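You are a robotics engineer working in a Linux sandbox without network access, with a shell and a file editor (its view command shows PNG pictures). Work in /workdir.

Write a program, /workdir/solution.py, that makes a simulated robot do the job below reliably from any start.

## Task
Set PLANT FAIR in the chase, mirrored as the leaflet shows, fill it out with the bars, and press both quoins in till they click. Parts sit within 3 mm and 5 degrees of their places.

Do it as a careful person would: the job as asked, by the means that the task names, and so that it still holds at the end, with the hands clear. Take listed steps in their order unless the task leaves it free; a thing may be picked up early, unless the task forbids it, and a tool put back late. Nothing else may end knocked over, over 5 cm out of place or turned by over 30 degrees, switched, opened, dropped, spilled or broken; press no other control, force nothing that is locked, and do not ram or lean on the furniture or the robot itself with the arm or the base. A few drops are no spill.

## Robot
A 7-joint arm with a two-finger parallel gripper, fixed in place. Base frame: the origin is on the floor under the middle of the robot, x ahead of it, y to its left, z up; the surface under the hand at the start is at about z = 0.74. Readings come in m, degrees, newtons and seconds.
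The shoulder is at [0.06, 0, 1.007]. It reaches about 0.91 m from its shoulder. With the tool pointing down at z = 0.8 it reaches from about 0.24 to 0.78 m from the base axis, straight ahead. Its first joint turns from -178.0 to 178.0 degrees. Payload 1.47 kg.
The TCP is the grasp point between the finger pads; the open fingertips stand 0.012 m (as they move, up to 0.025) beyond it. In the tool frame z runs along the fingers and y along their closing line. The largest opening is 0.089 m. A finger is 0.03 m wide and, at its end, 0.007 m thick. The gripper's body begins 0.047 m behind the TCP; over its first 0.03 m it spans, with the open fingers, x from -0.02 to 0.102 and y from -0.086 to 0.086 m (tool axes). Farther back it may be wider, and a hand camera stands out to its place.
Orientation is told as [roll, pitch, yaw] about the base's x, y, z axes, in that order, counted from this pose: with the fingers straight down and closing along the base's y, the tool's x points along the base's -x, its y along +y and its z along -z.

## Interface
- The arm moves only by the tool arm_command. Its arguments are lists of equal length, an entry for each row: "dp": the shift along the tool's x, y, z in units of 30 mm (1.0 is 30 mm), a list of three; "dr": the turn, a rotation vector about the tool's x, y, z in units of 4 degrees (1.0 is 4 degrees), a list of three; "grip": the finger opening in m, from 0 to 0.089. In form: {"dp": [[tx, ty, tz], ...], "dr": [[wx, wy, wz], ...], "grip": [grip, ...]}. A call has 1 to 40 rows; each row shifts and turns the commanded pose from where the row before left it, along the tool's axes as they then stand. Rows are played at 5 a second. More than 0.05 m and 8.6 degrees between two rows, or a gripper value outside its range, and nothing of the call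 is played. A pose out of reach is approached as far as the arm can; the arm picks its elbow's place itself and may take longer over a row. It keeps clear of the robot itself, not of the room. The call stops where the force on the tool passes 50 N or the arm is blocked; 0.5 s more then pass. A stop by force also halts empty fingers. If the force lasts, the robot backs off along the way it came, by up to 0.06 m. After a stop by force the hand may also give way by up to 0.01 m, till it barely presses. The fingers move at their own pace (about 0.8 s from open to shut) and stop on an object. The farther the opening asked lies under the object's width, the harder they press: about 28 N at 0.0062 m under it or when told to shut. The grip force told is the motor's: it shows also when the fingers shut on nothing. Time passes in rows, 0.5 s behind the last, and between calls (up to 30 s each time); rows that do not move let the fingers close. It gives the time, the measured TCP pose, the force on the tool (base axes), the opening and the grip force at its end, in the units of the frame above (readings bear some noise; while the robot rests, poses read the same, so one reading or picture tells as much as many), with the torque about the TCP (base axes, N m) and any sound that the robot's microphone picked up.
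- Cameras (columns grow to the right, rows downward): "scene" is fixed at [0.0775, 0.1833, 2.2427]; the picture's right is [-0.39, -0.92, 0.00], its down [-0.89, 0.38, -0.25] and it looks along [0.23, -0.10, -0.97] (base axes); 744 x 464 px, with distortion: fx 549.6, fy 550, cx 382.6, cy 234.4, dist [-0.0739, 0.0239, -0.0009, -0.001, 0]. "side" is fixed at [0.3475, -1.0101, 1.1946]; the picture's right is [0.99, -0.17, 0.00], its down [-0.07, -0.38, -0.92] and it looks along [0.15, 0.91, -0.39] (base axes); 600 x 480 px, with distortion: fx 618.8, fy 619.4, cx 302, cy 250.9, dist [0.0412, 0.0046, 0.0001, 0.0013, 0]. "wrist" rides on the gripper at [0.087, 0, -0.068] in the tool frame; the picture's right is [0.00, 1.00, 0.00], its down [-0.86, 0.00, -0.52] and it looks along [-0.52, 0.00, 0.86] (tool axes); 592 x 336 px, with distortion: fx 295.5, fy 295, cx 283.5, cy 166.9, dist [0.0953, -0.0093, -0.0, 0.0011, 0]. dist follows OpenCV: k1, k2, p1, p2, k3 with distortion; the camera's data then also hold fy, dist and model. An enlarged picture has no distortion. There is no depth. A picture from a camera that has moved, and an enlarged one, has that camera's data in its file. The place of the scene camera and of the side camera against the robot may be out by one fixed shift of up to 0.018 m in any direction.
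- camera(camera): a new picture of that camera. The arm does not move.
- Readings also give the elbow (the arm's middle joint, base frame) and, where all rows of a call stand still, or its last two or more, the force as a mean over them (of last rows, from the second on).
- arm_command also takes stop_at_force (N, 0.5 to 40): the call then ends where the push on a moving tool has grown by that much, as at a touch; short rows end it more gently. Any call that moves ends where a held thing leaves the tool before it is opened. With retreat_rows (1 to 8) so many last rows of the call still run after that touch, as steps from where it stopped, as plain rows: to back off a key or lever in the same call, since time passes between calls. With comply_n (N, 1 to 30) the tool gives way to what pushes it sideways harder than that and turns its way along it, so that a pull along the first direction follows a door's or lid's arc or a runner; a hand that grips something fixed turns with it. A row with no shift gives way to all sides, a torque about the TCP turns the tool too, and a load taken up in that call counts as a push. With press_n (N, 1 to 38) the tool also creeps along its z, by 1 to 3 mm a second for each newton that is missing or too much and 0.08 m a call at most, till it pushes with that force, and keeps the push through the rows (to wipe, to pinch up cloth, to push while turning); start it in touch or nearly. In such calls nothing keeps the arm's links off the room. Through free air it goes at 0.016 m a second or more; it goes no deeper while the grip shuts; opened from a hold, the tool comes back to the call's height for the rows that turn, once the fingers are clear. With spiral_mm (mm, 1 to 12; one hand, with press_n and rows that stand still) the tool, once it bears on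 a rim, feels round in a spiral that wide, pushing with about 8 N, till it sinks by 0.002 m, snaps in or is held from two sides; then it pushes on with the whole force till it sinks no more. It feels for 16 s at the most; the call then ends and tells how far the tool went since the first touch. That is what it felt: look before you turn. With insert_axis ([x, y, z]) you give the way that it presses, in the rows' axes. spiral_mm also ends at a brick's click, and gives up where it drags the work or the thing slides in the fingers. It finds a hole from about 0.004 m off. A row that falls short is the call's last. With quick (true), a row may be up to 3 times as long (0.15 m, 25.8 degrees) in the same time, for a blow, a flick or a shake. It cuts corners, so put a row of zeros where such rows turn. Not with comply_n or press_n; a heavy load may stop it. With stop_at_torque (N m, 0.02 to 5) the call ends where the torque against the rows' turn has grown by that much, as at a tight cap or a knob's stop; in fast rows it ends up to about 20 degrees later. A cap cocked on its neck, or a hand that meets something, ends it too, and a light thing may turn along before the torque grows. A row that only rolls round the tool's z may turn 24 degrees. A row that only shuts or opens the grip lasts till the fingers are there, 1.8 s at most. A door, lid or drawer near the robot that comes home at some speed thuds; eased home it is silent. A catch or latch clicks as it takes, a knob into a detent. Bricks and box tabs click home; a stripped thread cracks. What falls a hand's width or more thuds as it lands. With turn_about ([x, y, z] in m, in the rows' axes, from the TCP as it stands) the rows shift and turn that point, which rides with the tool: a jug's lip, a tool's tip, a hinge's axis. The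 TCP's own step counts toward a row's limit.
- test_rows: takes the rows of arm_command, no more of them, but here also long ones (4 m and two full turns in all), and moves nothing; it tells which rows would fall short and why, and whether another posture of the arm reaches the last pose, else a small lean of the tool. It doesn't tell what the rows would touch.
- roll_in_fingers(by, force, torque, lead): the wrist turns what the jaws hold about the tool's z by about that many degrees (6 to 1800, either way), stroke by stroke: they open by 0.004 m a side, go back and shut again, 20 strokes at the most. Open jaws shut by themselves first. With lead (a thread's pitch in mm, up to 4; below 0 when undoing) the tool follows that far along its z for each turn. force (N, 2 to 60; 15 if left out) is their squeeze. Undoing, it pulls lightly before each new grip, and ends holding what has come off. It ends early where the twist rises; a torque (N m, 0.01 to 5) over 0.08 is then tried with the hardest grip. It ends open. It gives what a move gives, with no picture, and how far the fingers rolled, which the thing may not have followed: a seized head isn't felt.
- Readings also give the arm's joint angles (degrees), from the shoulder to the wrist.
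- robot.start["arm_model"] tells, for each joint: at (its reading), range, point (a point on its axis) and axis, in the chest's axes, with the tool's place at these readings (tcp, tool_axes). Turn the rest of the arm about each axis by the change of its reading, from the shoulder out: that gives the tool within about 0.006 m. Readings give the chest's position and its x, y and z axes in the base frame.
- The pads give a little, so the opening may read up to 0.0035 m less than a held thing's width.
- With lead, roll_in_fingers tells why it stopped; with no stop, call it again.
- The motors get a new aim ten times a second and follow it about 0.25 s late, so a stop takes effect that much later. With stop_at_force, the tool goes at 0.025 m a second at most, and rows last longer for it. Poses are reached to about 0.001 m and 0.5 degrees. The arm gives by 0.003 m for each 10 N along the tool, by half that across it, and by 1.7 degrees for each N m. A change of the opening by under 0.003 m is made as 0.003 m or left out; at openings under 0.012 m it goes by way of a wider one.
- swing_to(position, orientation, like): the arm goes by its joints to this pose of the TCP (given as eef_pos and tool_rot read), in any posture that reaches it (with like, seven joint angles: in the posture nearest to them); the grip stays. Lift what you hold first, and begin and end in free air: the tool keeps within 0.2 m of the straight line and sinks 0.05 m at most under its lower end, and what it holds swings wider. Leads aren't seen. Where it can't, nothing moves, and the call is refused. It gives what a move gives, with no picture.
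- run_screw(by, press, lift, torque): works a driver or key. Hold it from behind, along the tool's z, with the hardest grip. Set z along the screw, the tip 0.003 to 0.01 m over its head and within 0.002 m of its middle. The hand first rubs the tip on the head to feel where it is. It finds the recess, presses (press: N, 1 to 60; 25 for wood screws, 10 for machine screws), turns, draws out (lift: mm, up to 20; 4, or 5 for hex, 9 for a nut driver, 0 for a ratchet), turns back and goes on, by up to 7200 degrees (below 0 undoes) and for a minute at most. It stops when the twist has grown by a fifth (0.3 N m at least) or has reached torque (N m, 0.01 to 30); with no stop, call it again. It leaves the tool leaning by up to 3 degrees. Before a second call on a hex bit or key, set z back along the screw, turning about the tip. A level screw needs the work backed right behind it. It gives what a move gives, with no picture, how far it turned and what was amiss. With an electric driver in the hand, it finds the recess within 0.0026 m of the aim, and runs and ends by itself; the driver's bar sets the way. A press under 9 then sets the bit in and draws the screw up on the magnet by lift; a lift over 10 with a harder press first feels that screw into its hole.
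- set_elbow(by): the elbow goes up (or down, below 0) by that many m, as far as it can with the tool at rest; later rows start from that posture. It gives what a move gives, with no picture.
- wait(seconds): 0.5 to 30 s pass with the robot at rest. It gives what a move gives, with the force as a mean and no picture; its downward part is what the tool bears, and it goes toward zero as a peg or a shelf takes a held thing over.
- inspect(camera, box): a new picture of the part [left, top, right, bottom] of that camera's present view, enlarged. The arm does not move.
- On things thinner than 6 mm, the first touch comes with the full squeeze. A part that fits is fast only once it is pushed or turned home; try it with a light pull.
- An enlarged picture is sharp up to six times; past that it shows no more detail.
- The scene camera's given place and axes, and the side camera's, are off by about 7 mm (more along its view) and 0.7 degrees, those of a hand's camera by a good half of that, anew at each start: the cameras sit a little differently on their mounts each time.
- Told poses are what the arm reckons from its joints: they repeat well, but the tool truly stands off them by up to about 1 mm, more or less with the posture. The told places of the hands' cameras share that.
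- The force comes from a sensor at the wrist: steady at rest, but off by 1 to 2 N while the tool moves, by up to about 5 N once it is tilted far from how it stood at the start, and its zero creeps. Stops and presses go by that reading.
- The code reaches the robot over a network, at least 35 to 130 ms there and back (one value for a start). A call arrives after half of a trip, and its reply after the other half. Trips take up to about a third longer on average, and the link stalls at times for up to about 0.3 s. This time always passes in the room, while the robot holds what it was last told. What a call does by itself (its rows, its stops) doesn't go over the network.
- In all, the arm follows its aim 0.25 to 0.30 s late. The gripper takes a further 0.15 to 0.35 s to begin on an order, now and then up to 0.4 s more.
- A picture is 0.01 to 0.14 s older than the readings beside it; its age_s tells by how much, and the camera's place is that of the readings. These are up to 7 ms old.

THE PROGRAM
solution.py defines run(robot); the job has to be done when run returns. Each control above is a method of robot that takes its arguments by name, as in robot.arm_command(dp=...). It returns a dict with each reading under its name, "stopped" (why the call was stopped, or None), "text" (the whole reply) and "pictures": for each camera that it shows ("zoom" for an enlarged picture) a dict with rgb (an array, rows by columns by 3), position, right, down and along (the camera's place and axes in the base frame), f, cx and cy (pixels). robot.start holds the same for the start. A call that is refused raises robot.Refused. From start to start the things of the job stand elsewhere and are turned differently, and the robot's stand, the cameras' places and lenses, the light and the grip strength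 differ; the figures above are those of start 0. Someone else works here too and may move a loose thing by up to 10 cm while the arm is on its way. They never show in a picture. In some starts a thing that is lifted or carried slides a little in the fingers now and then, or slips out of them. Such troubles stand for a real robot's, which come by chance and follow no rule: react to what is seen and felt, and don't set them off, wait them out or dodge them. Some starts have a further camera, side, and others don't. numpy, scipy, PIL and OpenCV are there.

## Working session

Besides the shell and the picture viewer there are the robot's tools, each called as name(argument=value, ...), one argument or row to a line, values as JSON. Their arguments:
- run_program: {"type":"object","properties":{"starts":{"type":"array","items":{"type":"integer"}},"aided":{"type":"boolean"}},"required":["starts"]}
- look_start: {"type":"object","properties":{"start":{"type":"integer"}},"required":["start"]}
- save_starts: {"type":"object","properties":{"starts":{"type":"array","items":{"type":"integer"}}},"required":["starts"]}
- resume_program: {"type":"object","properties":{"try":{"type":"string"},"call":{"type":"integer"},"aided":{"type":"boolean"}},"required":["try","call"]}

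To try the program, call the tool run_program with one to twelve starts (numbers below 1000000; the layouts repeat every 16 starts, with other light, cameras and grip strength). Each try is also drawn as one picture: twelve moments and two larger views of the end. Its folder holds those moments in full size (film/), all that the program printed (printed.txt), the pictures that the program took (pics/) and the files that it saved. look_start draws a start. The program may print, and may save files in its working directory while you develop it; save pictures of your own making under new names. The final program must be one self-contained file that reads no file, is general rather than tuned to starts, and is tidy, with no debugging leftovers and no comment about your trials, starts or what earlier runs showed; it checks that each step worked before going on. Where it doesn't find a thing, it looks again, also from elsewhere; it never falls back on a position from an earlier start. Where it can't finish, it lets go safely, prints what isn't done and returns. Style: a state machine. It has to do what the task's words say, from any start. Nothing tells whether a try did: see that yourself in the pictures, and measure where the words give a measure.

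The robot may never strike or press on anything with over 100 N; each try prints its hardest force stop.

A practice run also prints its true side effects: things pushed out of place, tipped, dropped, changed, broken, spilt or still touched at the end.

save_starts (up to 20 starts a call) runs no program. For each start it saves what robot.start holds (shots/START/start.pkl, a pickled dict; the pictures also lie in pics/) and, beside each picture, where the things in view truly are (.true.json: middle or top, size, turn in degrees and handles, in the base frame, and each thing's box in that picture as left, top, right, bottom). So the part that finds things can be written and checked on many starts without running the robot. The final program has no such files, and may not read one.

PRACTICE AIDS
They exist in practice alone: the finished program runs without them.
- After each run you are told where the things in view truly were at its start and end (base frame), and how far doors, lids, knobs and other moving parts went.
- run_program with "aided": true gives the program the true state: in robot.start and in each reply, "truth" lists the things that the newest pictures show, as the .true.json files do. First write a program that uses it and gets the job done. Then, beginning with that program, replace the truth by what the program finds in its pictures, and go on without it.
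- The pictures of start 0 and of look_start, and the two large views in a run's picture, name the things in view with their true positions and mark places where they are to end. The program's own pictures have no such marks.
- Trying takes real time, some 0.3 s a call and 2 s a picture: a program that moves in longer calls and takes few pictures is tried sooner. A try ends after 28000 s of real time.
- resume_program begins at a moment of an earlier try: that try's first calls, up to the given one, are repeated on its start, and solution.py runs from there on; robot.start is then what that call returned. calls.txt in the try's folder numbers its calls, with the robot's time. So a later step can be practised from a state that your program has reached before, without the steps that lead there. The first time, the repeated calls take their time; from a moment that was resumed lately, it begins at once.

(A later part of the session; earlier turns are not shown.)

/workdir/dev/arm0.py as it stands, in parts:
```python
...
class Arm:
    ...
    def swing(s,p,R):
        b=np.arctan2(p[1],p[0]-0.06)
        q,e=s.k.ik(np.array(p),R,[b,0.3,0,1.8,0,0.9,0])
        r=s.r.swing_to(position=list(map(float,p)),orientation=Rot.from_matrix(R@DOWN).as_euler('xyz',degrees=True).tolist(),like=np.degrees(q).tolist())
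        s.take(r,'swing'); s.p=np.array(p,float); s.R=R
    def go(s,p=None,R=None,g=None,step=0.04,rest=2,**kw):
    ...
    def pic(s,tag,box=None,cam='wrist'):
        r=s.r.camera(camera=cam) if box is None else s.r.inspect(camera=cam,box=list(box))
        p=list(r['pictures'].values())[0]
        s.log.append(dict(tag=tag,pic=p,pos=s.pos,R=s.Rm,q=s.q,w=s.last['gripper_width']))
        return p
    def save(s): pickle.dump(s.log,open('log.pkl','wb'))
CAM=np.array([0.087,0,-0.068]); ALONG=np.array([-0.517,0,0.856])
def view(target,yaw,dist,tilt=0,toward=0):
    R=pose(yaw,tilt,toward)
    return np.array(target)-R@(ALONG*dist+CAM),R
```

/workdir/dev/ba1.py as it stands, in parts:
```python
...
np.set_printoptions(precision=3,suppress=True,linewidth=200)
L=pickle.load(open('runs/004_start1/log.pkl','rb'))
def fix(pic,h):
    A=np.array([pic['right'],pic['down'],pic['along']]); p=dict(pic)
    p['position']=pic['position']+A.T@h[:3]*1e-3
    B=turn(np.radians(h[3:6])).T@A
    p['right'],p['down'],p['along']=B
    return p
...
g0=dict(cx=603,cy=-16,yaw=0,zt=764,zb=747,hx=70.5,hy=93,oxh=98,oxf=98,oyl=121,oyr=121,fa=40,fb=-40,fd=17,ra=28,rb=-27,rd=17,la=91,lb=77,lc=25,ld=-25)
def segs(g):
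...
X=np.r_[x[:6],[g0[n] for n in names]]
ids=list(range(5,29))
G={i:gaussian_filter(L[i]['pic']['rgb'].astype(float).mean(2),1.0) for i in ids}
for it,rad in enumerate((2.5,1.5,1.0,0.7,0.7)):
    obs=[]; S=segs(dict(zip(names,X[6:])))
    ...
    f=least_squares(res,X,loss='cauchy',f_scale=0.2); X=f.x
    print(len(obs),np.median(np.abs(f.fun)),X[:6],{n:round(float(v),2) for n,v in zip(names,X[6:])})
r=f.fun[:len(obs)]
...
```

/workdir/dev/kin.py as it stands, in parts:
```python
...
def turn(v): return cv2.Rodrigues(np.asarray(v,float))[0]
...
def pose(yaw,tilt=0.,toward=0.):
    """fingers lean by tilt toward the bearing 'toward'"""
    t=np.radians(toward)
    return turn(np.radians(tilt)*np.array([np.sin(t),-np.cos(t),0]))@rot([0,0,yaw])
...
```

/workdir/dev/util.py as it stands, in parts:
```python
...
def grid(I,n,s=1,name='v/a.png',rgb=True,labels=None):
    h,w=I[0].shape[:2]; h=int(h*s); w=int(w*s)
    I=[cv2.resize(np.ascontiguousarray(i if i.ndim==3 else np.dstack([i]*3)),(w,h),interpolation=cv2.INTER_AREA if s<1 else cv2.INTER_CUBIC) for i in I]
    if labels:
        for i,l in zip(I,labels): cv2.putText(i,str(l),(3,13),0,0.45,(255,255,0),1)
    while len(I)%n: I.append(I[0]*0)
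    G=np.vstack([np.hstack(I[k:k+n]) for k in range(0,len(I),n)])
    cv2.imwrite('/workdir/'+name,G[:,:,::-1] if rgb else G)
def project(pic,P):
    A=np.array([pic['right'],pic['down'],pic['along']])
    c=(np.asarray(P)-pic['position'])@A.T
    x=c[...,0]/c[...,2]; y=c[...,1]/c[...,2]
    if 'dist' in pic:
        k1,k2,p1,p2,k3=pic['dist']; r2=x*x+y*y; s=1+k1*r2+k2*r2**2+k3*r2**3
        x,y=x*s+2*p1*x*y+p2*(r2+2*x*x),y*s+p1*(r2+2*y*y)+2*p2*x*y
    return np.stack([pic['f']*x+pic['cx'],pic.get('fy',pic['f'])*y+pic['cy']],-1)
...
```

View /workdir/v/a.png

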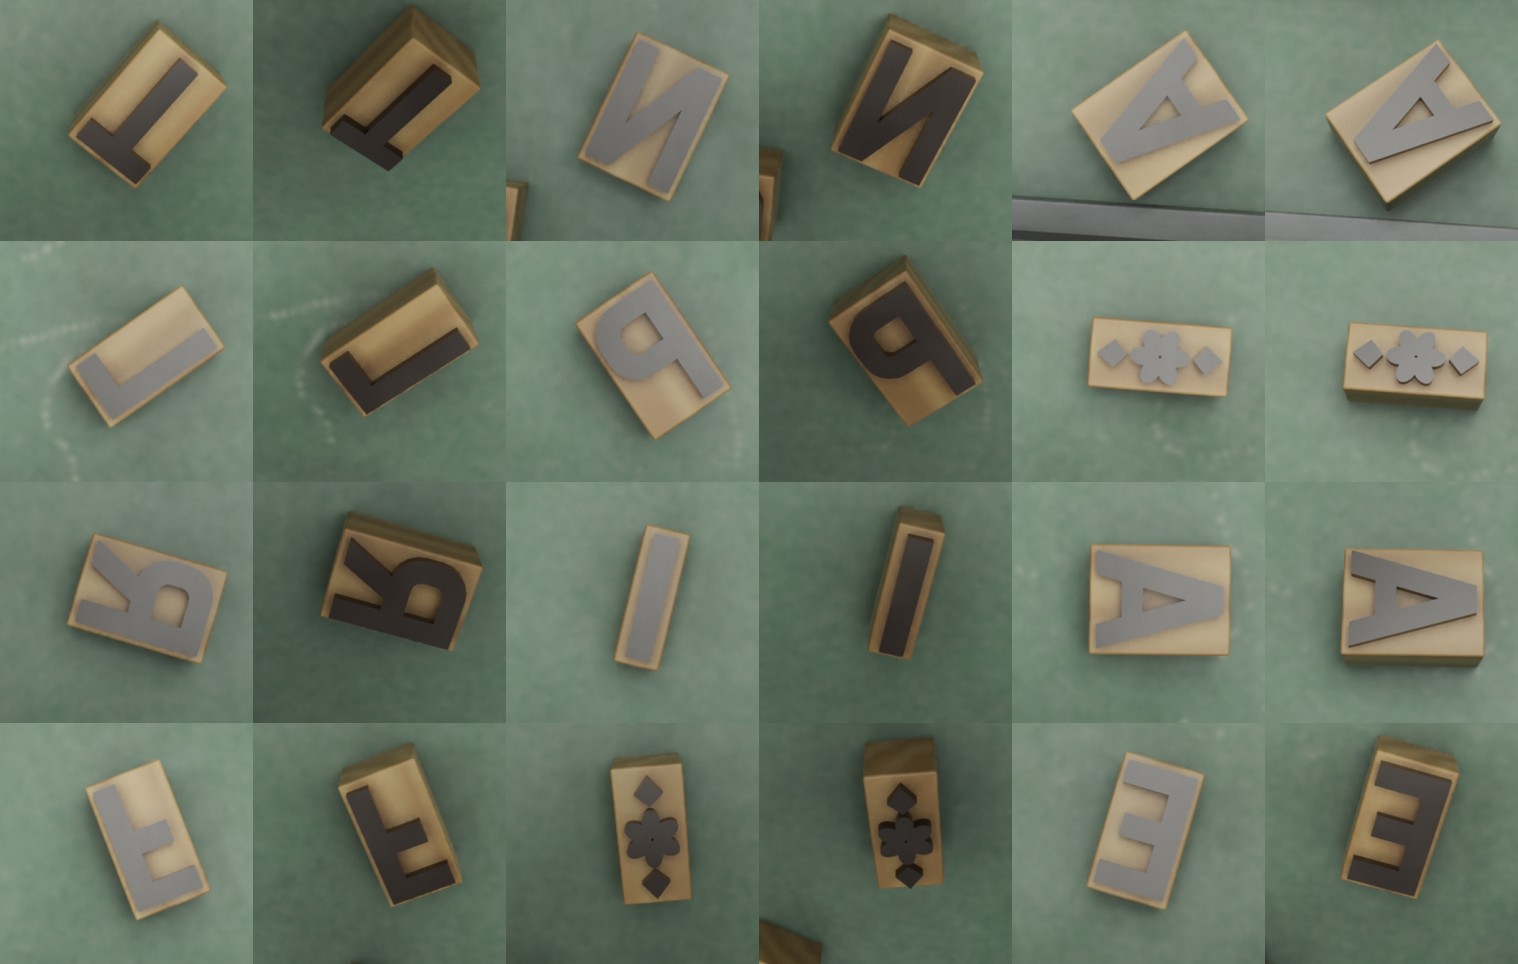

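View /workdir/v/b.png

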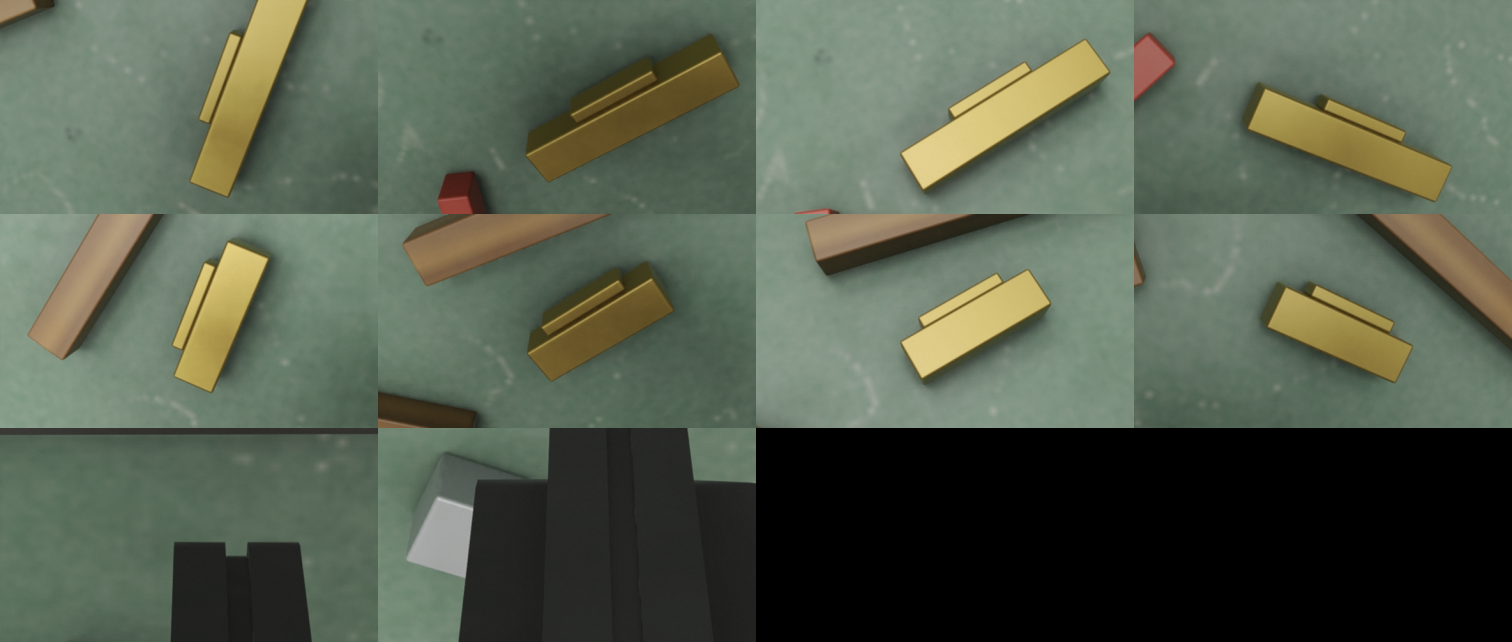

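```bash
cd /workdir
sed -e "s#runs/004_start1#runs/006_start1#; s/ids=list(range(5,29))/ids=list(range(1,24,2))/" dev/ba1.py > dev/ba2.py
python3 - <<'EOF'
s=open('/workdir/dev/ba2.py').read()
i=s.index("man={"); j=s.index("ids=list")
s=s[:i]+"""g0=dict(cx=604.8,cy=-9.9,yaw=0.1,zt=764,zb=748,hx=70.25,hy=92.75,oxh=96.3,oxf=96.3,oyl=118.8,oyr=118.8,fa=40.5,fb=-40.5,fd=17,ra=27.5,rb=-27.5,rd=17,la=90.6,lb=76.2,lc=25.2,ld=-25.2)
X=np.r_[-3.66,3.587,-0.191,0.165,-0.358,-0.112,[g0[n] for n in names]]
"""+s[j:]
s=s.replace("(2.5,1.5,1.0,0.7,0.7)","(2.5,2,1.5,1.0,1.0,0.7)").replace("    print(len(obs)","    if it>3: print(len(obs)")
s+='''
print()
g=dict(zip(names,X[6:])); S=segs(g)
for i in range(24):
    p=fix(L[i]['pic'],X[:6]); C=p['position']; im=gaussian_filter(L[i]['pic']['rgb'].astype(float).mean(2),0.7); O=[]
    for k,(a,b) in enumerate(S):
        d=b-a; ln=np.linalg.norm(d); nin=np.array([d[1],-d[0],0])/ln
        if 12<=k<24 and (C-a)@nin<0.03: continue
        if k<12 and abs((C-a)@nin)<0.03 and (C-a)@nin>0: continue
        for t in np.linspace(0.004/ln,1-0.004/ln,max(2,int(ln/0.005))):
            P=a+t*d; uv=project(p,P); e=project(p,P+d/ln*1e-3)-uv; n=np.array([e[1],-e[0]])/np.linalg.norm(e); R=3
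            if not (R+3<uv[0]<im.shape[1]-R-3 and R+3<uv[1]<im.shape[0]-R-3): continue
            s=np.arange(-R-.5,R+.6,0.25); v=map_coordinates(im,(uv+s[:,None]*n)[:,::-1].T,order=3,prefilter=False); gr=np.abs(np.gradient(v))*4
            j=gr.argmax()
            if j<2 or j>len(s)-3 or gr[j]<2: continue
            o=s[j]+0.25*0.5*(gr[j-1]-gr[j+1])/(gr[j-1]-2*gr[j]+gr[j+1]-1e-9)
            O.append((*P,*(uv+o*n),*n))
    O=np.array(O)
    f=least_squares(lambda h:((project(p,O[:,:3])+h-O[:,3:5])*O[:,5:7]).sum(1),np.zeros(2),loss='cauchy',f_scale=0.3)
    f2=least_squares(lambda h:((project(fix(p,h),O[:,:3])-O[:,3:5])*O[:,5:7]).sum(1),np.zeros(6),loss='cauchy',f_scale=0.3)
    print(i,round(p['f']),f.x,round(np.median(np.abs(f.fun)),2),f2.x,round(np.median(np.abs(f2.fun)),2))
'''
open('/workdir/dev/ba2.py','w').write(s)
EOF
python3 dev/ba2.py
```

```text
3733 0.0792708004952801 [-2.529  3.801  5.737  0.287 -0.615  0.04 ] {'cx': 604.79, 'cy': -10.14, 'yaw': -0.05, 'zt': 763.75, 'zb': 748.11, 'hx': 70.17, 'hy': 92.63, 'oxh': 96.23, 'oxf': 96.18, 'oyl': 118.71, 'oyr': 118.7, 'fa': 40.4, 'fb': -40.4, 'fd': 17.02, 'ra': 27.4, 'rb': -27.39, 'rd': 17.0, 'la': 90.58, 'lb': 76.22, 'lc': 25.16, 'ld': -25.13}
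3735 0.07935408318613997 [-2.529  3.802  5.736  0.287 -0.615  0.04 ] {'cx': 604.79, 'cy': -10.14, 'yaw': -0.05, 'zt': 763.75, 'zb': 748.11, 'hx': 70.17, 'hy': 92.63, 'oxh': 96.23, 'oxf': 96.18, 'oyl': 118.71, 'oyr': 118.7, 'fa': 40.4, 'fb': -40.4, 'fd': 17.02, 'ra': 27.4, 'rb': -27.39, 'rd': 17.0, 'la': 90.58, 'lb': 76.22, 'lc': 25.15, 'ld': -25.13}
1 0.07; 3 0.07; 5 0.07; 7 0.13; 9 0.08; 11 0.06; 13 0.08; 15 0.08; 17 0.07; 19 0.08; 21 0.07; 23 0.12; 
0 296 [-0.134 -0.255] 0.11 [-0.064 -0.528 -0.287 -0.137  0.031 -0.   ] 0.1
1 450 [0.052 0.076] 0.1 [ 0.06  -0.046 -0.185  0.01  -0.018 -0.007] 0.06
2 296 [-0.094 -0.427] 0.12 [ 0.569  0.063 -0.06  -0.07  -0.067 -0.009] 0.11
3 671 [ 0.126 -0.088] 0.08 [ 0.006  0.411  0.014  0.052 -0.012  0.017] 0.07
4 296 [-0.173 -0.094] 0.17 [-0.257 -0.001 -0.072 -0.016  0.073  0.01 ] 0.18
5 525 [0.016 0.171] 0.11 [-0.296 -0.203  0.011 -0.021  0.051  0.009] 0.11
6 296 [-0.081 -0.202] 0.1 [ 0.103 -0.16   0.223 -0.062  0.014  0.013] 0.09
7 526 [-0.031  0.287] 0.12 [-0.093  0.089  0.379  0.038  0.044  0.003] 0.07
8 296 [-0.329 -0.42 ] 0.1 [-0.198  0.358 -0.384 -0.017  0.1    0.042] 0.09
9 529 [-0.211 -0.066] 0.1 [ 0.429  0.48   0.161  0.078 -0.059  0.005] 0.09
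10 296 [-0.12  -0.357] 0.12 [ 0.387  0.665 -0.071  0.064 -0.052 -0.003] 0.12
11 524 [0.136 0.021] 0.09 [-0.187  0.663  0.025  0.127  0.018  0.011] 0.08
12 296 [-0.254 -0.418] 0.14 [ 0.046  0.095 -0.486 -0.047  0.031 -0.009] 0.09
13 566 [-0.101 -0.13 ] 0.11 [ 0.012  0.065 -0.3    0.013  0.006  0.019] 0.07
14 296 [-0.115 -0.052] 0.1 [-0.294 -0.303 -0.465 -0.054  0.101 -0.008] 0.09
15 474 [0.108 0.418] 0.11 [-0.115 -0.28  -0.27   0.011  0.027 -0.007] 0.08
16 296 [-0.258 -0.496] 0.09 [ 0.469  0.246  0.157 -0.046 -0.044 -0.007] 0.08
17 527 [-0.128 -0.178] 0.07 [ 0.532  0.611  0.163  0.081 -0.079 -0.034] 0.05
18 296 [-0.259 -0.441] 0.13 [ 0.496  0.211 -0.3   -0.033 -0.047  0.008] 0.09
19 524 [-0.134 -0.121] 0.13 [ 0.035  0.396 -0.007  0.063  0.007  0.024] 0.12
20 296 [-0.145 -0.308] 0.12 [ 0.481 -0.137 -0.242 -0.076 -0.058 -0.045] 0.1
21 563 [0.111 0.162] 0.08 [ 0.189 -0.292 -0.125 -0.024 -0.044 -0.017] 0.07
22 296 [-0.153 -0.354] 0.12 [ 0.304 -0.057 -0.558 -0.063 -0.068 -0.051] 0.09
23 471 [-0.112 -0.072] 0.11 [ 0.144 -0.122 -0.3   -0.023 -0.033 -0.03 ] 0.09
```

```bash
cd /workdir
cat > dev/meas.py <<'EOF'
import sys; sys.path.insert(0,'dev')
from util import *; from kin import *
from scipy.optimize import least_squares
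from scipy.ndimage import map_coordinates, gaussian_filter
np.set_printoptions(precision=2,suppress=True,linewidth=200)
L=pickle.load(open('runs/006_start1/log.pkl','rb'))
H=np.array([-2.529,3.802,5.736,0.287,-0.615,0.04])
def fix(pic,h=H):
    A=np.array([pic['right'],pic['down'],pic['along']]); p=dict(pic)
    p['position']=pic['position']+A.T@h[:3]*1e-3
    p['right'],p['down'],p['along']=turn(np.radians(h[3:6])).T@A
    return p
def back(p,uv,z):
    uv=np.asarray(uv,float); d=((uv[...,0:1]-p['cx'])/p['f'])*p['right']+((uv[...,1:2]-p['cy'])/p['f'])*p['down']+p['along']
    return p['position']+d*((z-p['position'][2])/d[...,2:3])
def boxedges(lo,hi):
    E=[]
    for ax in range(3):
        u,v=[k for k in range(3) if k!=ax]
        for su in (0,1):
            for sv in (0,1):
                a=np.array(lo,float); a[u]=(lo,hi)[su][u]; a[v]=(lo,hi)[sv][v]; b=a.copy(); b[ax]=hi[ax]
                E.append([a,b,np.eye(3)[u]*(2*su-1),np.eye(3)[v]*(2*sv-1)])
    return E
def fit(pics,model,x,rads=(2,1.2,0.8,0.5,0.4),prior=None,hide=None):
    G=[gaussian_filter(p['rgb'].astype(float),(1,1,0)) for p in pics]
    for rad in rads:
        obs=[]; E=model(x)
        for i,p in enumerate(pics):
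            C=p['position']
            for k,(a,b,n1,n2) in enumerate(E):
                v=(C-a)/np.linalg.norm(C-a); d=b-a; ln=np.linalg.norm(d)
                top=max(n1[2],n2[2])>0.9
                if not top and max(n1@v,n2@v)<0.2: continue
                if not top and abs(d[2])<1e-6 and min(n1[2],n2[2])>-0.9: continue
                for t in np.linspace(0.1,0.9,max(3,int(ln/0.002))):
                    P=a+t*d
                    if hide and hide(x,k,P,C): continue
                    uv=project(p,P); e=project(p,P+d/ln*1e-3)-uv; n=np.array([e[1],-e[0]])/np.linalg.norm(e)
                    R=max(2,rad*1e-3*p['f']/np.linalg.norm(P-C))
                    if not (R+3<uv[0]<G[i].shape[1]-R-3 and R+3<uv[1]<G[i].shape[0]-R-3): continue
                    s=np.arange(-R-.5,R+.6,0.25); vv=np.array([map_coordinates(G[i][...,c],(uv+s[:,None]*n)[:,::-1].T,order=3,prefilter=False) for c in range(3)]); gr=np.linalg.norm(np.gradient(vv,axis=1),axis=0)*4
                    j=gr.argmax()
                    if j<2 or j>len(s)-3 or gr[j]<3: continue
                    o=s[j]+0.25*0.5*(gr[j-1]-gr[j+1])/(gr[j-1]-2*gr[j]+gr[j+1]-1e-9)
                    obs.append((i,k,t,*(uv+o*n),*n,np.linalg.norm(P-C)/p['f']*1e3))
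        obs=np.array(obs); x0=x.copy()
        def res(x):
            S=np.array(model(x)); r=np.zeros(len(obs))
            for i,p in enumerate(pics):
                m=obs[:,0]==i; o=obs[m]; k=o[:,1].astype(int)
                r[m]=((project(p,S[k,0]+(S[k,1]-S[k,0])*o[:,2:3])-o[:,3:5])*o[:,5:7]).sum(1)*o[:,7]
            return np.r_[r,(x-x0)*0.05]
        f=least_squares(res,x,loss='cauchy',f_scale=0.15); x=f.x
    return x,np.median(np.abs(f.fun))
def place(E,x,y,yaw):
    R=turn([0,0,np.radians(yaw)]); E=np.array(E)@R.T; E[:,:2]=(E[:,:2]+[x,y,740])*1e-3; return E
def blob(p,z):
    im=p['rgb'].astype(float); m=((im[...,0]-im[...,1])>-3).astype('uint8')
    m=cv2.morphologyEx(m,cv2.MORPH_OPEN,np.ones((5,5)))
    cs=[c for c in cv2.findContours(m,cv2.RETR_EXTERNAL,cv2.CHAIN_APPROX_NONE)[0] if cv2.contourArea(c)>3000]
    c=min(cs,key=lambda c:np.linalg.norm(c.mean((0,1))-[300,170]))
    (x,y),(w,h),a=cv2.minAreaRect((back(p,c[:,0],z)[:,:2]*1e3).astype('float32'))
    return (x,y,a,w,h) if w>h else (x,y,a+90,h,w)
def draw(p,E):
    im=p['rgb'].copy()
    for e in E: cv2.line(im,*[tuple((project(p,q)*16).astype(int)) for q in e[:2]],(255,0,255),1,cv2.LINE_AA,4)
    return im
if __name__=='__main__':
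    out=[]
    for ids,ln in ((range(24,28),80),(range(28,32),54)):
        pics=[fix(L[i]['pic']) for i in ids]
        x,y,a,w,h=blob(pics[2],0.756); print(x,y,a,w,h)
        best=None
        for a in (a,a+180):
            def model(x): return place(boxedges([-x[3]/2,-x[4]/2,0],[x[3]/2,x[4]/2,x[5]])+boxedges([-x[6]/2,x[4]/2,x[8]],[x[6]/2,x[4]/2+x[7],x[9]]),*x[:3])
            c=np.array([x,y])-2*np.array([-np.sin(np.radians(a)),np.cos(np.radians(a))])
            X,r=fit(pics,model,np.array([*c,a,ln,16,16.5,32,4,3,13.]),hide=lambda x,k,P,C: k>=12 and (k-12 in (0,1) or False))
            print(X,r)
            if best is None or r<best[1]: best=X,r,model(X)
        out+=[draw(p,best[2]) for p in pics]
    grid(out,4,0.64)
    res={}
    for i,w in zip(range(32,56,2),(27,31,33,23,28,21,29,14,33,24,21,25)):
        pics=[fix(L[k]['pic']) for k in (i,i+1)]
        try: x,y,a,_,_=blob(pics[0],0.76)
        except Exception: continue
        def model(x): return place(boxedges([-x[3]/2,-x[4]/2,0],[x[3]/2,x[4]/2,x[5]]),*x[:3])
        X,r=fit(pics,model,np.array([x,y,a,42,w,20.5]),rads=(1,0.8,0.5,0.4)); print(L[i]['tag'],X,r); res[i]=X
    pickle.dump(res,open('dev/blocks.pkl','wb'))
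EOF
python3 dev/meas.py
```

```text
581.7265625 -267.6427001953125 102.41675567626953 79.78300476074219 20.834928512573242
[ 584.25 -267.33  102.22   79.84   15.76   13.24   40.18    3.94    3.05   15.8 ] 0.05128967211004007
[ 579.94 -268.42  282.17   78.71   14.75   15.32   32.95    4.94    1.73   13.2 ] 0.04526568339185504
696.7775268554688 -327.9046630859375 100.47788333892822 53.687740325927734 20.649944305419922
[ 698.86 -327.28  100.35   53.08   16.2    14.4    44.46    3.3     3.1    15.58] 0.07757708992338075
[ 694.93 -328.26  280.32   52.73   14.75   15.37   32.99    4.99    1.22   13.13] 0.06846980622523291
wood type t block [346.84 147.13 166.7   41.81  26.56  19.18] 0.05610202971208942
wood type n block [440.84 302.7   13.05  41.86  30.76  17.92] 0.061939975203582756
wood type a block [739.69  45.88 128.68  41.66  32.58  19.56] 0.023978188242835985
wood type l block [530.56 339.92 160.71  41.82  22.44  18.87] 0.06238795891591545
wood type p block [434.92 411.02  81.94  41.41  27.34  18.67] 0.0737988424461406
flower ornament [783.17 362.43 112.13  41.65  20.41  18.23] 0.02918635463850163
wood type r block [376.   332.17 119.71  41.74  28.5   19.06] 0.0642009727255675
wood type i block [519.71 204.08  10.54  41.73  13.51  17.93] 0.07629428351222206
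wood type a block [567.78 502.75 133.37  41.51  32.32  19.61] 0.08280643682424883
wood type f block [596.52 219.66  43.54  41.73  23.78  18.57] 0.03884579665758607
flower ornament [430.07 118.17  22.89  44.56  21.74   9.33] 0.06796581957933301
wood type e [680.89 189.54 180.17  41.71  24.46  19.01] 0.07410698207349742
```

View /workdir/v/a.png

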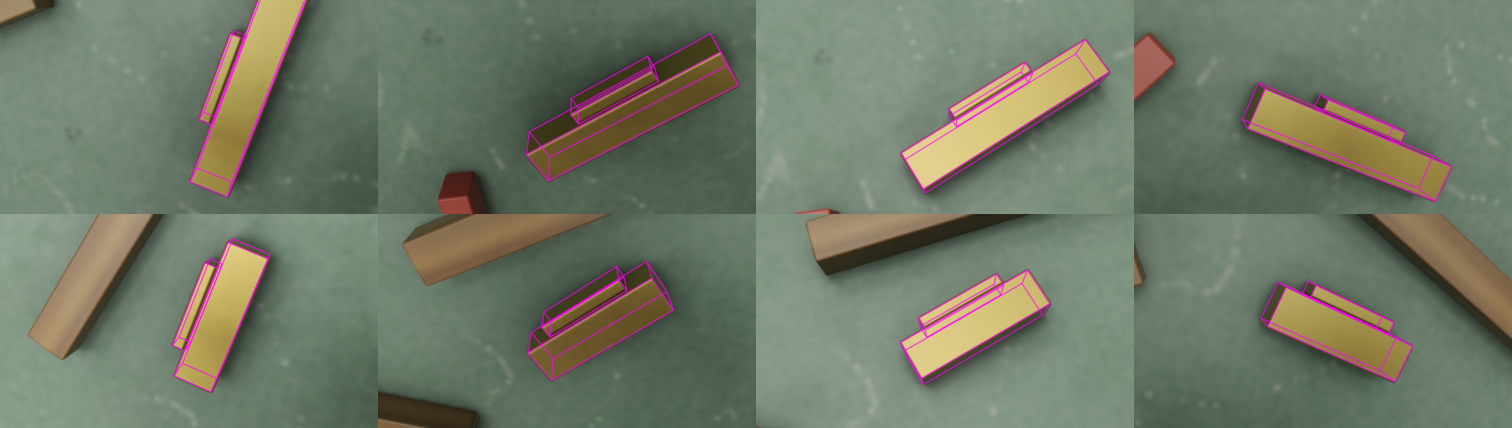

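```bash
cd /workdir
cat dev/kin.py dev/arm0.py > solution.py; cat >> solution.py <<'EOF'
def boxat(a,c,half):
    p=a.pos+a.Rm@CAM; z=a.Rm@ALONG; r=a.Rm[:,1]; d=np.cross(z,r); v=np.array(c)-p
    u,w=283.5+295.5*(v@r)/(v@z),167+295*(v@d)/(v@z); h=295*half/(v@z)
    return [int(max(0,u-h*1.762)),int(max(0,w-h)),int(min(592,u+h*1.762)),int(min(336,w+h))]
def run(robot):
    T=robot.start['truth']
    a=Arm(robot)
    a.swing([0.45,0.0,1.0],pose(180))
    for e in T[:5]:
        c=np.array(e['centre']); c[2]=0.757
        b=np.degrees(np.arctan2(c[1],c[0]-0.06))
        for d,t in ((0.3,31),(0.25,45 if np.hypot(c[0]-0.06,c[1])>0.6 else 5)):
            p,R=view(c,180+b,d,t,b)
            a.go(p,R,rest=4)
            a.pic(e['name'],boxat(a,c,e['size'][0]*0.55))
    a.go([0.5,0,0.9],pose(180))
    # grips
    for c,yaw,tip,w in (([0.531,0.34],-109+360,0.0215,0.042),([0.531,0.34],-109+360,0.018,0.042),([0.531,0.34],-109+360,0.013,0.042),([0.382,-0.039],247,0.011,0.025)):
        a.go([*c,0.83],pose(yaw),g=w+0.016)
        z=0.74+tip+(0.024 if w>0.04 else 0.025)
        a.go([*c,z+0.005]); a.go([*c,z],step=0.002); print('GRIP',tip)
        a.go(g=w-0.009,rest=5)
        if tip<0.015:
            a.go([*c,z+0.03],rest=4); a.pic('held'); a.pic('held',[150,100,420,253]); a.go([*c,z+0.002]); a.go([*c,z])
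        a.go(g=w+0.006,rest=3)
        a.go([*c,0.83])
    a.go([0.6,-0.03,0.83],pose(90),g=0.047)
    rng=np.random.default_rng(0); print('SERVO')
    for i in range(36):
        d=rng.normal(size=3)*[1,1,0.5]*(0.002 if i<24 else 0.0007)
        a.go(a.p+d,step=0.001 if i%2 else 0.01,rest=2)
        a.pic('servo'); a.log[-1]['cmd']=a.p.copy(); a.log[-1]['d']=d
    a.save()
EOF
```

```text
(no output)
```

run_program(
  starts=[1],
  aided=true,
)

```text
start 1: the program ran to its end; ended at 138 s after 129 calls; force stops 0; side effects: none; picture: runs/007_start1/film.png
truly, at the start (base frame, m): long metal bar middle [0.382, -0.039, 0.749], turned 67.0 degrees; short metal bar middle [0.552, -0.53, 0.749], turned 84.0 degrees; red reglet middle [0.501, -0.178, 0.749], turned -12.0 degrees; short wooden bar middle [0.701, -0.213, 0.749], turned -128.0 degrees; long wooden bar middle [0.742, -0.353, 0.749], turned -92.0 degrees; wood type t block middle [0.347, 0.147, 0.752], turned 77.0 degrees; wood type n block middle [0.441, 0.303, 0.752], turned -77.0 degrees; wood type a block middle [0.74, 0.046, 0.752], turned 39.0 degrees; wood type l block middle [0.531, 0.34, 0.752], turned -109.0 degrees; wood type p block middle [0.435, 0.411, 0.752], turned -8.0 degrees; flower ornament middle [0.783, 0.363, 0.752], turned -158.0 degrees; wood type r block middle [0.376, 0.332, 0.752], turned -150.0 degrees; wood type i block middle [0.52, 0.204, 0.752], turned -80.0 degrees; wood type a block middle [0.568, 0.503, 0.752], turned -136.0 degrees; wood type f block middle [0.597, 0.22, 0.752], turned 134.0 degrees; flower ornament middle [0.438, 0.121, 0.752], turned -67.0 degrees
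truly, at the end (base frame, m): long metal bar middle [0.382, -0.038, 0.749], turned 67.0 degrees; short metal bar middle [0.552, -0.53, 0.749], turned 84.0 degrees; red reglet middle [0.501, -0.178, 0.749], turned -12.0 degrees; short wooden bar middle [0.701, -0.213, 0.749], turned -128.0 degrees; long wooden bar middle [0.742, -0.353, 0.749], turned -92.0 degrees; wood type t block middle [0.347, 0.147, 0.752], turned 77.0 degrees; wood type n block middle [0.441, 0.303, 0.752], turned -77.0 degrees; wood type a block middle [0.74, 0.046, 0.752], turned 39.0 degrees; wood type l block middle [0.531, 0.34, 0.752], turned -109.0 degrees; wood type p block middle [0.435, 0.411, 0.752], turned -8.0 degrees; flower ornament middle [0.783, 0.363, 0.752], turned -158.0 degrees; wood type r block middle [0.376, 0.332, 0.752], turned -150.0 degrees; wood type i block middle [0.52, 0.204, 0.752], turned -80.0 degrees; wood type a block middle [0.568, 0.503, 0.752], turned -136.0 degrees; wood type f block middle [0.597, 0.22, 0.752], turned 134.0 degrees; flower ornament middle [0.438, 0.121, 0.752], turned -67.0 degrees
 q [-15.0, 22.6, 13.1, 110.5, -6.8, 47.7, 91.6] None [('mean force', [0.34, 0.4, 0.27])]
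go [ 0.5974 -0.0293  0.8377] 124.9 [0.598, -0.0285, 0.837] [0.1, 0.1, 90.0] F [0.3, 0.4, 0.4] M [-0.06, 0.04, 0.0] w 0.0464 0.2 q [-15.0, 22.6, 13.1, 110.5, -6.8, 47.7, 91.6] None [('mean force', [0.34, 0.39, 0.27])]
go [ 0.5975 -0.0279  0.8378] 126.1 [0.5974, -0.0274, 0.837] [0.1, 0.1, 90.0] F [0.1, 0.1, 0.3] M [-0.02, 0.01, 0.0] w 0.0464 0.1 q [-14.9, 22.5, 13.1, 110.7, -6.8, 47.7, 91.7] None [('mean force', [0.16, 0.19, 0.27])]
go [ 0.597  -0.0281  0.8374] 127.3 [0.5974, -0.0274, 0.837] [0.1, 0.1, 90.0] F [0.2, 0.1, 0.4] M [-0.02, 0.02, 0.0] w 0.0464 0.1 q [-15.0, 22.5, 13.1, 110.7, -6.8, 47.7, 91.7] None [('mean force', [0.15, 0.21, 0.28])]
go [ 0.5961 -0.0277  0.8376] 128.6 [0.5963, -0.0274, 0.8369] [0.1, 0.1, 90.0] F [0.3, -0.1, 0.3] M [0.02, 0.04, 0.0] w 0.0464 0.0 q [-15.0, 22.3, 13.1, 111.0, -6.8, 47.6, 91.7] None [('mean force', [0.28, -0.12, 0.29])]
go [ 0.597  -0.0282  0.8382] 130.0 [0.5972, -0.0285, 0.8381] [0.1, 0.0, 90.0] F [0.5, 0.4, -0.1] M [-0.07, 0.07, 0.0] w 0.0464 0.0 q [-15.0, 22.4, 13.1, 110.7, -6.7, 47.8, 91.6] None [('mean force', [0.43, 0.35, -0.08])]
go [ 0.5968 -0.0271  0.8381] 131.3 [0.5971, -0.0274, 0.838] [0.1, 0.1, 90.0] F [0.2, 0.5, 0.0] M [-0.08, 0.03, 0.0] w 0.0464 0.1 q [-14.9, 22.4, 13.1, 110.7, -6.7, 47.8, 91.7] None [('mean force', [0.22, 0.6, 0.03])]
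go [ 0.5963 -0.0269  0.8384] 132.5 [0.5964, -0.0264, 0.838] [0.1, 0.1, 90.0] F [-0.2, 0.3, 0.1] M [-0.04, -0.03, 0.0] w 0.0464 0.0 q [-14.9, 22.2, 13.1, 110.9, -6.7, 47.7, 91.8] None [('mean force', [-0.13, 0.34, 0.06])]
go [ 0.5964 -0.0273  0.838 ] 133.8 [0.5964, -0.0272, 0.8371] [0.1, 0.0, 90.0] F [0.2, 0.2, 0.1] M [-0.03, 0.03, 0.01] w 0.0464 0.1 q [-14.9, 22.3, 13.1, 110.9, -6.7, 47.6, 91.7] None [('mean force', [0.15, 0.21, 0.07])]
go [ 0.5954 -0.027   0.8383] 135.2 [0.5953, -0.0269, 0.8379] [0.1, 0.1, 90.0] F [0.2, 0.4, -0.1] M [-0.06, 0.02, 0.0] w 0.0464 0.1 q [-15.0, 22.0, 13.1, 111.1, -6.7, 47.7, 91.7] None [('mean force', [0.25, 0.43, -0.06])]
go [ 0.5953 -0.0277  0.8386] 136.4 [0.5953, -0.0269, 0.838] [0.1, 0.1, 90.0] F [0.3, 0.5, 0.0] M [-0.08, 0.03, 0.0] w 0.0464 0.0 q [-15.0, 22.0, 13.1, 111.1, -6.7, 47.7, 91.7] None [('mean force', [0.26, 0.44, -0.07])]
go [ 0.5944 -0.0282  0.8388] 137.9 [0.5952, -0.0279, 0.8383] [0.1, 0.1, 90.0] F [0.2, 0.5, 0.3] M [-0.08, 0.02, 0.01] w 0.0464 0.0 q [-15.0, 22.0, 13.0, 111.2, -6.6, 47.6, 91.6] None [('mean force', [0.1, 0.57, 0.21])]
```

```bash
cd /workdir; grep -A2 GRIP runs/007_start1/printed.txt | sed -e 's/ q \[[^]]*\]//; s/None//; s/mean force//' | cut -c1-170; cat > dev/m2.py <<'EOF'
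import sys; sys.path.insert(0,'dev')
from meas import *
L=pickle.load(open('runs/007_start1/log.pkl','rb'))
T=[(382,-39,67,184,25),(552,-530,84,114,25),(501,-178,-12,142,13),(701,-213,-128,114,17),(742,-353,-92,142,17)]
for k,t in enumerate(T):
    pics=[fix(L[2*k+j]['pic']) for j in (0,1)]
    def model(x): return place(boxedges([-x[3]/2,-x[4]/2,-0.3],[x[3]/2,x[4]/2,x[5]]),*x[:3])
    print(L[2*k]['tag'],*fit(pics,model,np.array([*t,16.5]),rads=(1.5,1.2,0.8,0.5)))
hx,hy=70.17,92.63
def chase(x):
    c=[(hx,hy),(hx,-hy),(27.4,-hy),(27.4,-hy-17),(-27.4,-hy-17),(-27.4,-hy),(-hx,-hy),(-hx,-40.4),(-hx-17,-40.4),(-hx-17,40.4),(-hx,40.4),(-hx,hy)]
    l=[(90.58,25.15),(90.58,-25.15),(76.22,-25.15),(76.22,25.15)]; o=[(96.2,118.7),(96.2,-118.7),(-96.2,-118.7),(-96.2,118.7)]
    E=[[(*P[i],x[3]),(*P[(i+1)%len(P)],x[3]),(0,0,1),(0,0,1)] for P in (c,l,o) for i in range(len(P))]
    return place(E,*x[:3])
prev=None
for l in L[14:]:
    p=fix(l['pic']); x,r=fit([p],chase,np.array([604.8,-10.1,-0.05,23.75]),rads=(1.2,0.8,0.6))
    print('d',l['d']*1e3,'err',(l['pos']-l['cmd'])*1e3,'chase',x,round(r,2))
grid([l['pic']['rgb'] for l in L[10:15]],3,0.85)
EOF
python3 dev/m2.py
```

```text
GRIP 0.0215
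go [0.531  0.34   0.7855] 38.6 [0.531, 0.3394, 0.7847] [0.0, -0.1, -108.8] F [0.0, 0.2, 0.2] M [-0.04, -0.01, 0.0] w 0.0372 16.7  [('', [-0.03, 0.26, 0.18])]
go [0.531  0.34   0.7855] 40.4 [0.531, 0.3394, 0.7847] [0.0, -0.1, -108.8] F [0.0, 0.3, 0.2] M [-0.05, -0.01, 0.0] w 0.0475 0.1  [('', [-0.01, 0.25, 0.15])]
--
GRIP 0.018
go [0.531 0.34  0.782] 48.7 [0.5312, 0.3403, 0.7837] [0.4, 0.1, -108.8] F [-1.0, 0.5, 4.8] M [-0.14, 0.0, -0.02] w 0.0395 26.9  [('', [-0.59, 0.01, 3.46])]
go [0.531 0.34  0.782] 51.0 [0.5313, 0.3401, 0.7837] [0.2, 0.0, -108.9] F [0.3, 0.3, 0.0] M [-0.05, 0.04, 0.0] w 0.0483 0.0  [('', [0.31, 0.37, 0.1])]
--
GRIP 0.013
go [0.531 0.34  0.777] 59.3 [0.5309, 0.34, 0.7758] [0.2, 0.0, -108.8] F [0.2, 0.1, 0.0] M [-0.02, 0.02, 0.0] w 0.0422 27.7  [('', [0.13, 0.18, 0.05])]
go [0.531 0.34  0.807] 60.9 [0.5305, 0.3394, 0.8057] [0.2, 0.0, -108.8] F [0.2, -0.1, -0.4] M [0.01, 0.02, 0.0] w 0.0422 27.8  [('', [0.17, -0.04, -0.18])]
--
GRIP 0.011
go [ 0.382 -0.039  0.776] 75.1 [0.3819, -0.0393, 0.7748] [0.2, -0.2, -113.0] F [-0.1, 0.2, 0.3] M [-0.17, 0.11, -0.03] w 0.0247 23.1  [('', [-0.06, 0.65, 0.49])]
go [ 0.382 -0.039  0.806] 76.6 [0.3821, -0.0383, 0.805] [0.2, -0.2, -113.0] F [0.3, 0.3, -1.4] M [-0.04, 0.03, 0.0] w 0.0247 23.5  [('', [0.09, 0.36, -0.94])]
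long metal bar [381.92 -38.96  66.52 183.25  24.61  15.93] 0.07620839830767602
short metal bar [ 551.99 -530.37   84.26  113.09   24.24   16.88] 0.01899747285275389
red reglet [ 501.4  -178.43  -12.45  141.29   12.03   17.08] 0.1185820268933113
short wooden bar [ 700.77 -212.75 -128.24  113.31   15.97   14.91] 0.027943973635988578
long wooden bar [ 742.17 -353.22  -92.23  141.2    16.71   16.27] 0.026495538680032397
d [ 0.25 -0.26  0.64] err [-0.05  0.86 -1.14] chase [604.97 -10.36  -0.06  23.56] 0.06
d [ 0.21 -1.07  0.36] err [ 0.44 -0.16 -0.4 ] chase [604.89 -10.25  -0.05  23.73] 0.06
d [ 2.61  1.89 -0.7 ] err [-0.07 -0.06 -0.9 ] chase [604.86 -10.31  -0.07  23.58] 0.06
d [-2.53 -1.25  0.04] err [ 0.36  0.19 -0.94] chase [605.   -10.17  -0.05  23.84] 0.06
d [-4.65 -0.44 -1.25] err [ 0.01  0.53 -0.69] chase [604.8  -10.1   -0.04  23.66] 0.06
d [-1.46 -1.09 -0.32] err [ 0.68  0.61 -0.28] chase [605.19 -10.01  -0.05  23.8 ] 0.05
d [ 0.82  2.09 -0.13] err [ 0.25  1.03 -0.35] chase [605.11 -10.2   -0.04  23.54] 0.06
d [ 2.73 -1.33  0.35] err [ 0.02  0.66 -0.9 ] chase [604.83 -10.48  -0.05  23.65] 0.06
d [ 1.81  0.19 -0.74] err [ 0.31  0.17 -0.06] chase [604.86 -10.04  -0.05  23.74] 0.06
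d [-1.84 -0.92  0.22] err [ 0.66  0.19 -0.58] chase [604.85 -10.17  -0.06  23.68] 0.05
d [-2.02 -0.42 -0.16] err [ 0.48  0.91 -0.52] chase [604.75 -10.29  -0.04  23.73] 0.05
d [1.08 0.43 0.36] err [ 0.19  0.48 -0.87] chase [604.79  -9.94  -0.03  23.59] 0.06
d [-1.31 -0.26  0.78] err [ 0.8   0.74 -0.96] chase [604.97 -10.05  -0.05  23.78] 0.06
d [ 2.99 -2.52  1.51] err [ 0.61  0.65 -0.17] chase [605.    -9.89  -0.05  23.64] 0.06
d [2.69 1.56 0.26] err [ 0.42  1.09 -0.54] chase [604.95 -10.32  -0.07  23.75] 0.07
d [-0.63  2.92  1.96] err [ 0.15 -0.03 -0.4 ] chase [604.92 -10.37  -0.08  23.67] 0.07
d [3.6  2.63 0.36] err [-0.05  0.14  0.25] chase [604.73 -10.36  -0.05  23.71] 0.05
d [-2.42 -0.01  0.66] err [ 0.06  0.75 -0.61] chase [605.   -10.24  -0.06  23.86] 0.05
d [-2.58  0.79  0.43] err [-0.26  0.26 -0.04] chase [604.88 -10.61  -0.06  23.71] 0.05
d [ 1.39 -2.37 -0.66] err [ 0.25  0.43 -0.58] chase [604.87 -10.06  -0.06  23.68] 0.06
d [-0.87 -2.34  1.74] err [-0.28  0.97 -0.32] chase [604.78 -10.08  -0.06  23.75] 0.06
d [-0.99  0.66 -0.26] err [-0.19  0.41  0.04] chase [604.91 -10.18  -0.04  23.73] 0.07
d [3.17 2.64 0.63] err [ 0.35  0.37 -0.59] chase [604.85 -10.35  -0.05  23.88] 0.06
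d [-4.41  0.1   0.68] err [ 0.55 -0.23 -0.78] chase [604.87 -10.37  -0.05  23.79] 0.06
d [ 0.7  -0.43  0.64] err [-0.25  0.3  -0.31] chase [604.72 -10.23  -0.07  23.7 ] 0.07
d [-0.92 -0.46  0.33] err [ 0.58  0.76 -0.74] chase [604.76 -10.24  -0.07  23.76] 0.07
d [0.03 1.4  0.07] err [-0.06  0.46 -0.81] chase [604.72 -10.31  -0.05  23.67] 0.06
d [-0.44 -0.26 -0.38] err [ 0.38  0.73 -0.42] chase [604.75 -10.31  -0.05  23.72] 0.05
d [-0.89  0.44  0.2 ] err [ 0.18  0.29 -0.73] chase [605.12 -10.46  -0.05  23.66] 0.06
d [ 0.91 -0.53  0.59] err [ 0.17 -0.29 -0.12] chase [604.94 -10.21  -0.04  23.67] 0.06
d [-0.2   1.1  -0.15] err [ 0.27 -0.29 -0.07] chase [604.8  -10.38  -0.05  23.72] 0.05
d [-0.51  0.17  0.36] err [ 0.09  0.54 -0.43] chase [604.86 -10.43  -0.05  23.66] 0.06
d [ 0.11 -0.41 -0.47] err [-0.02  0.15 -0.86] chase [604.87 -10.35  -0.05  23.68] 0.06
d [-0.98  0.35  0.35] err [-0.14  0.09 -0.41] chase [604.87 -10.49  -0.06  23.62] 0.05
d [-0.12 -0.75  0.31] err [-0.03  0.85 -0.61] chase [604.82 -10.48  -0.07  23.56] 0.05
d [-0.9  -0.5   0.22] err [ 0.77  0.35 -0.53] chase [604.92 -10.23  -0.06  23.54] 0.06
```

View /workdir/v/a.png

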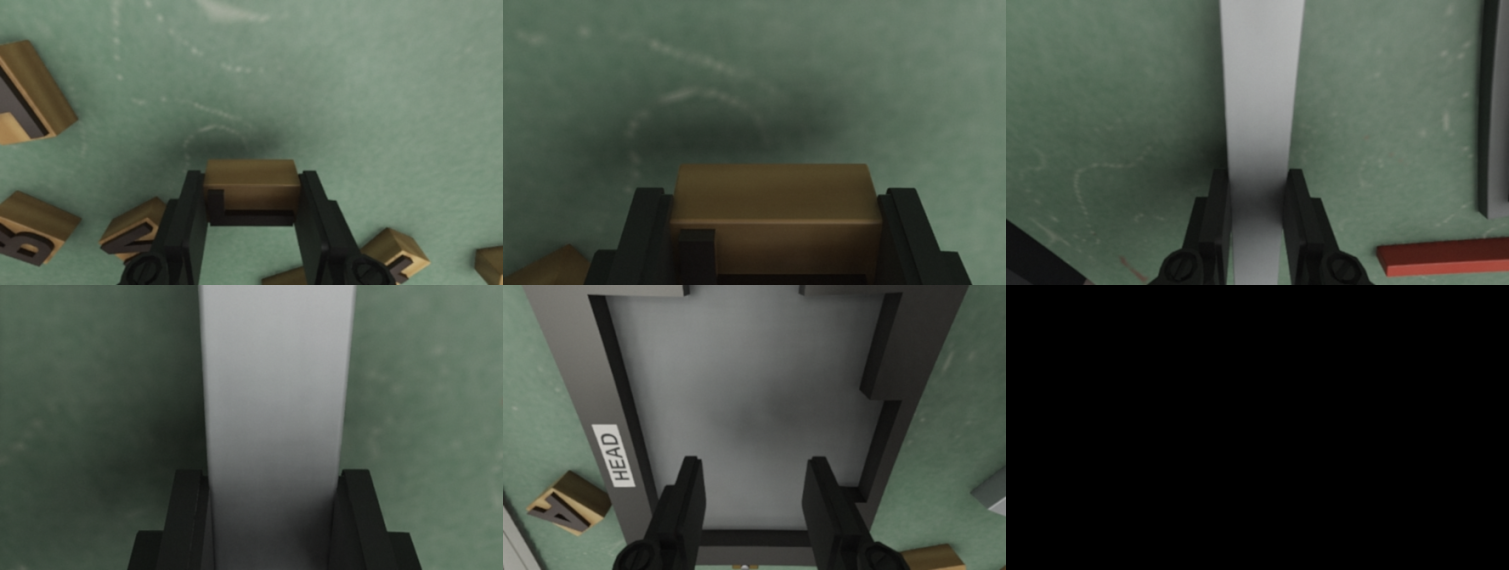

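```bash
cd /workdir
cat dev/kin.py dev/arm0.py > solution.py; cat >> solution.py <<'EOF'
def run(robot):
    a=Arm(robot); first=True
    for r,b in ((0.34,0),(0.34,38),(0.66,42),(0.66,14),(0.66,-14),(0.66,-42),(0.34,-38)):
        c=[0.06+r*np.cos(np.radians(b)),r*np.sin(np.radians(b)),0.74]
        p,R=view(c,180+b,0.5,31,b)
        if first: a.swing(p,R); first=False
        a.go(p,R,rest=3)
        a.pic('survey',[86,0,482,225])
    c=np.array([0.6,0,0.764])
    for yaw,d,t,to in ((180,0.36,31,0),(90,0.3,0,0),(180,0.3,-8,0),(270,0.3,0,0)):
        p,R=view(c,yaw,d,t,to)
        a.go(p,R,rest=3)
        a.pic('chase',[60,0,510,255])
    a.save()
    print('\n'*3+'.'*1500)
EOF
```

```text
(no output)
```

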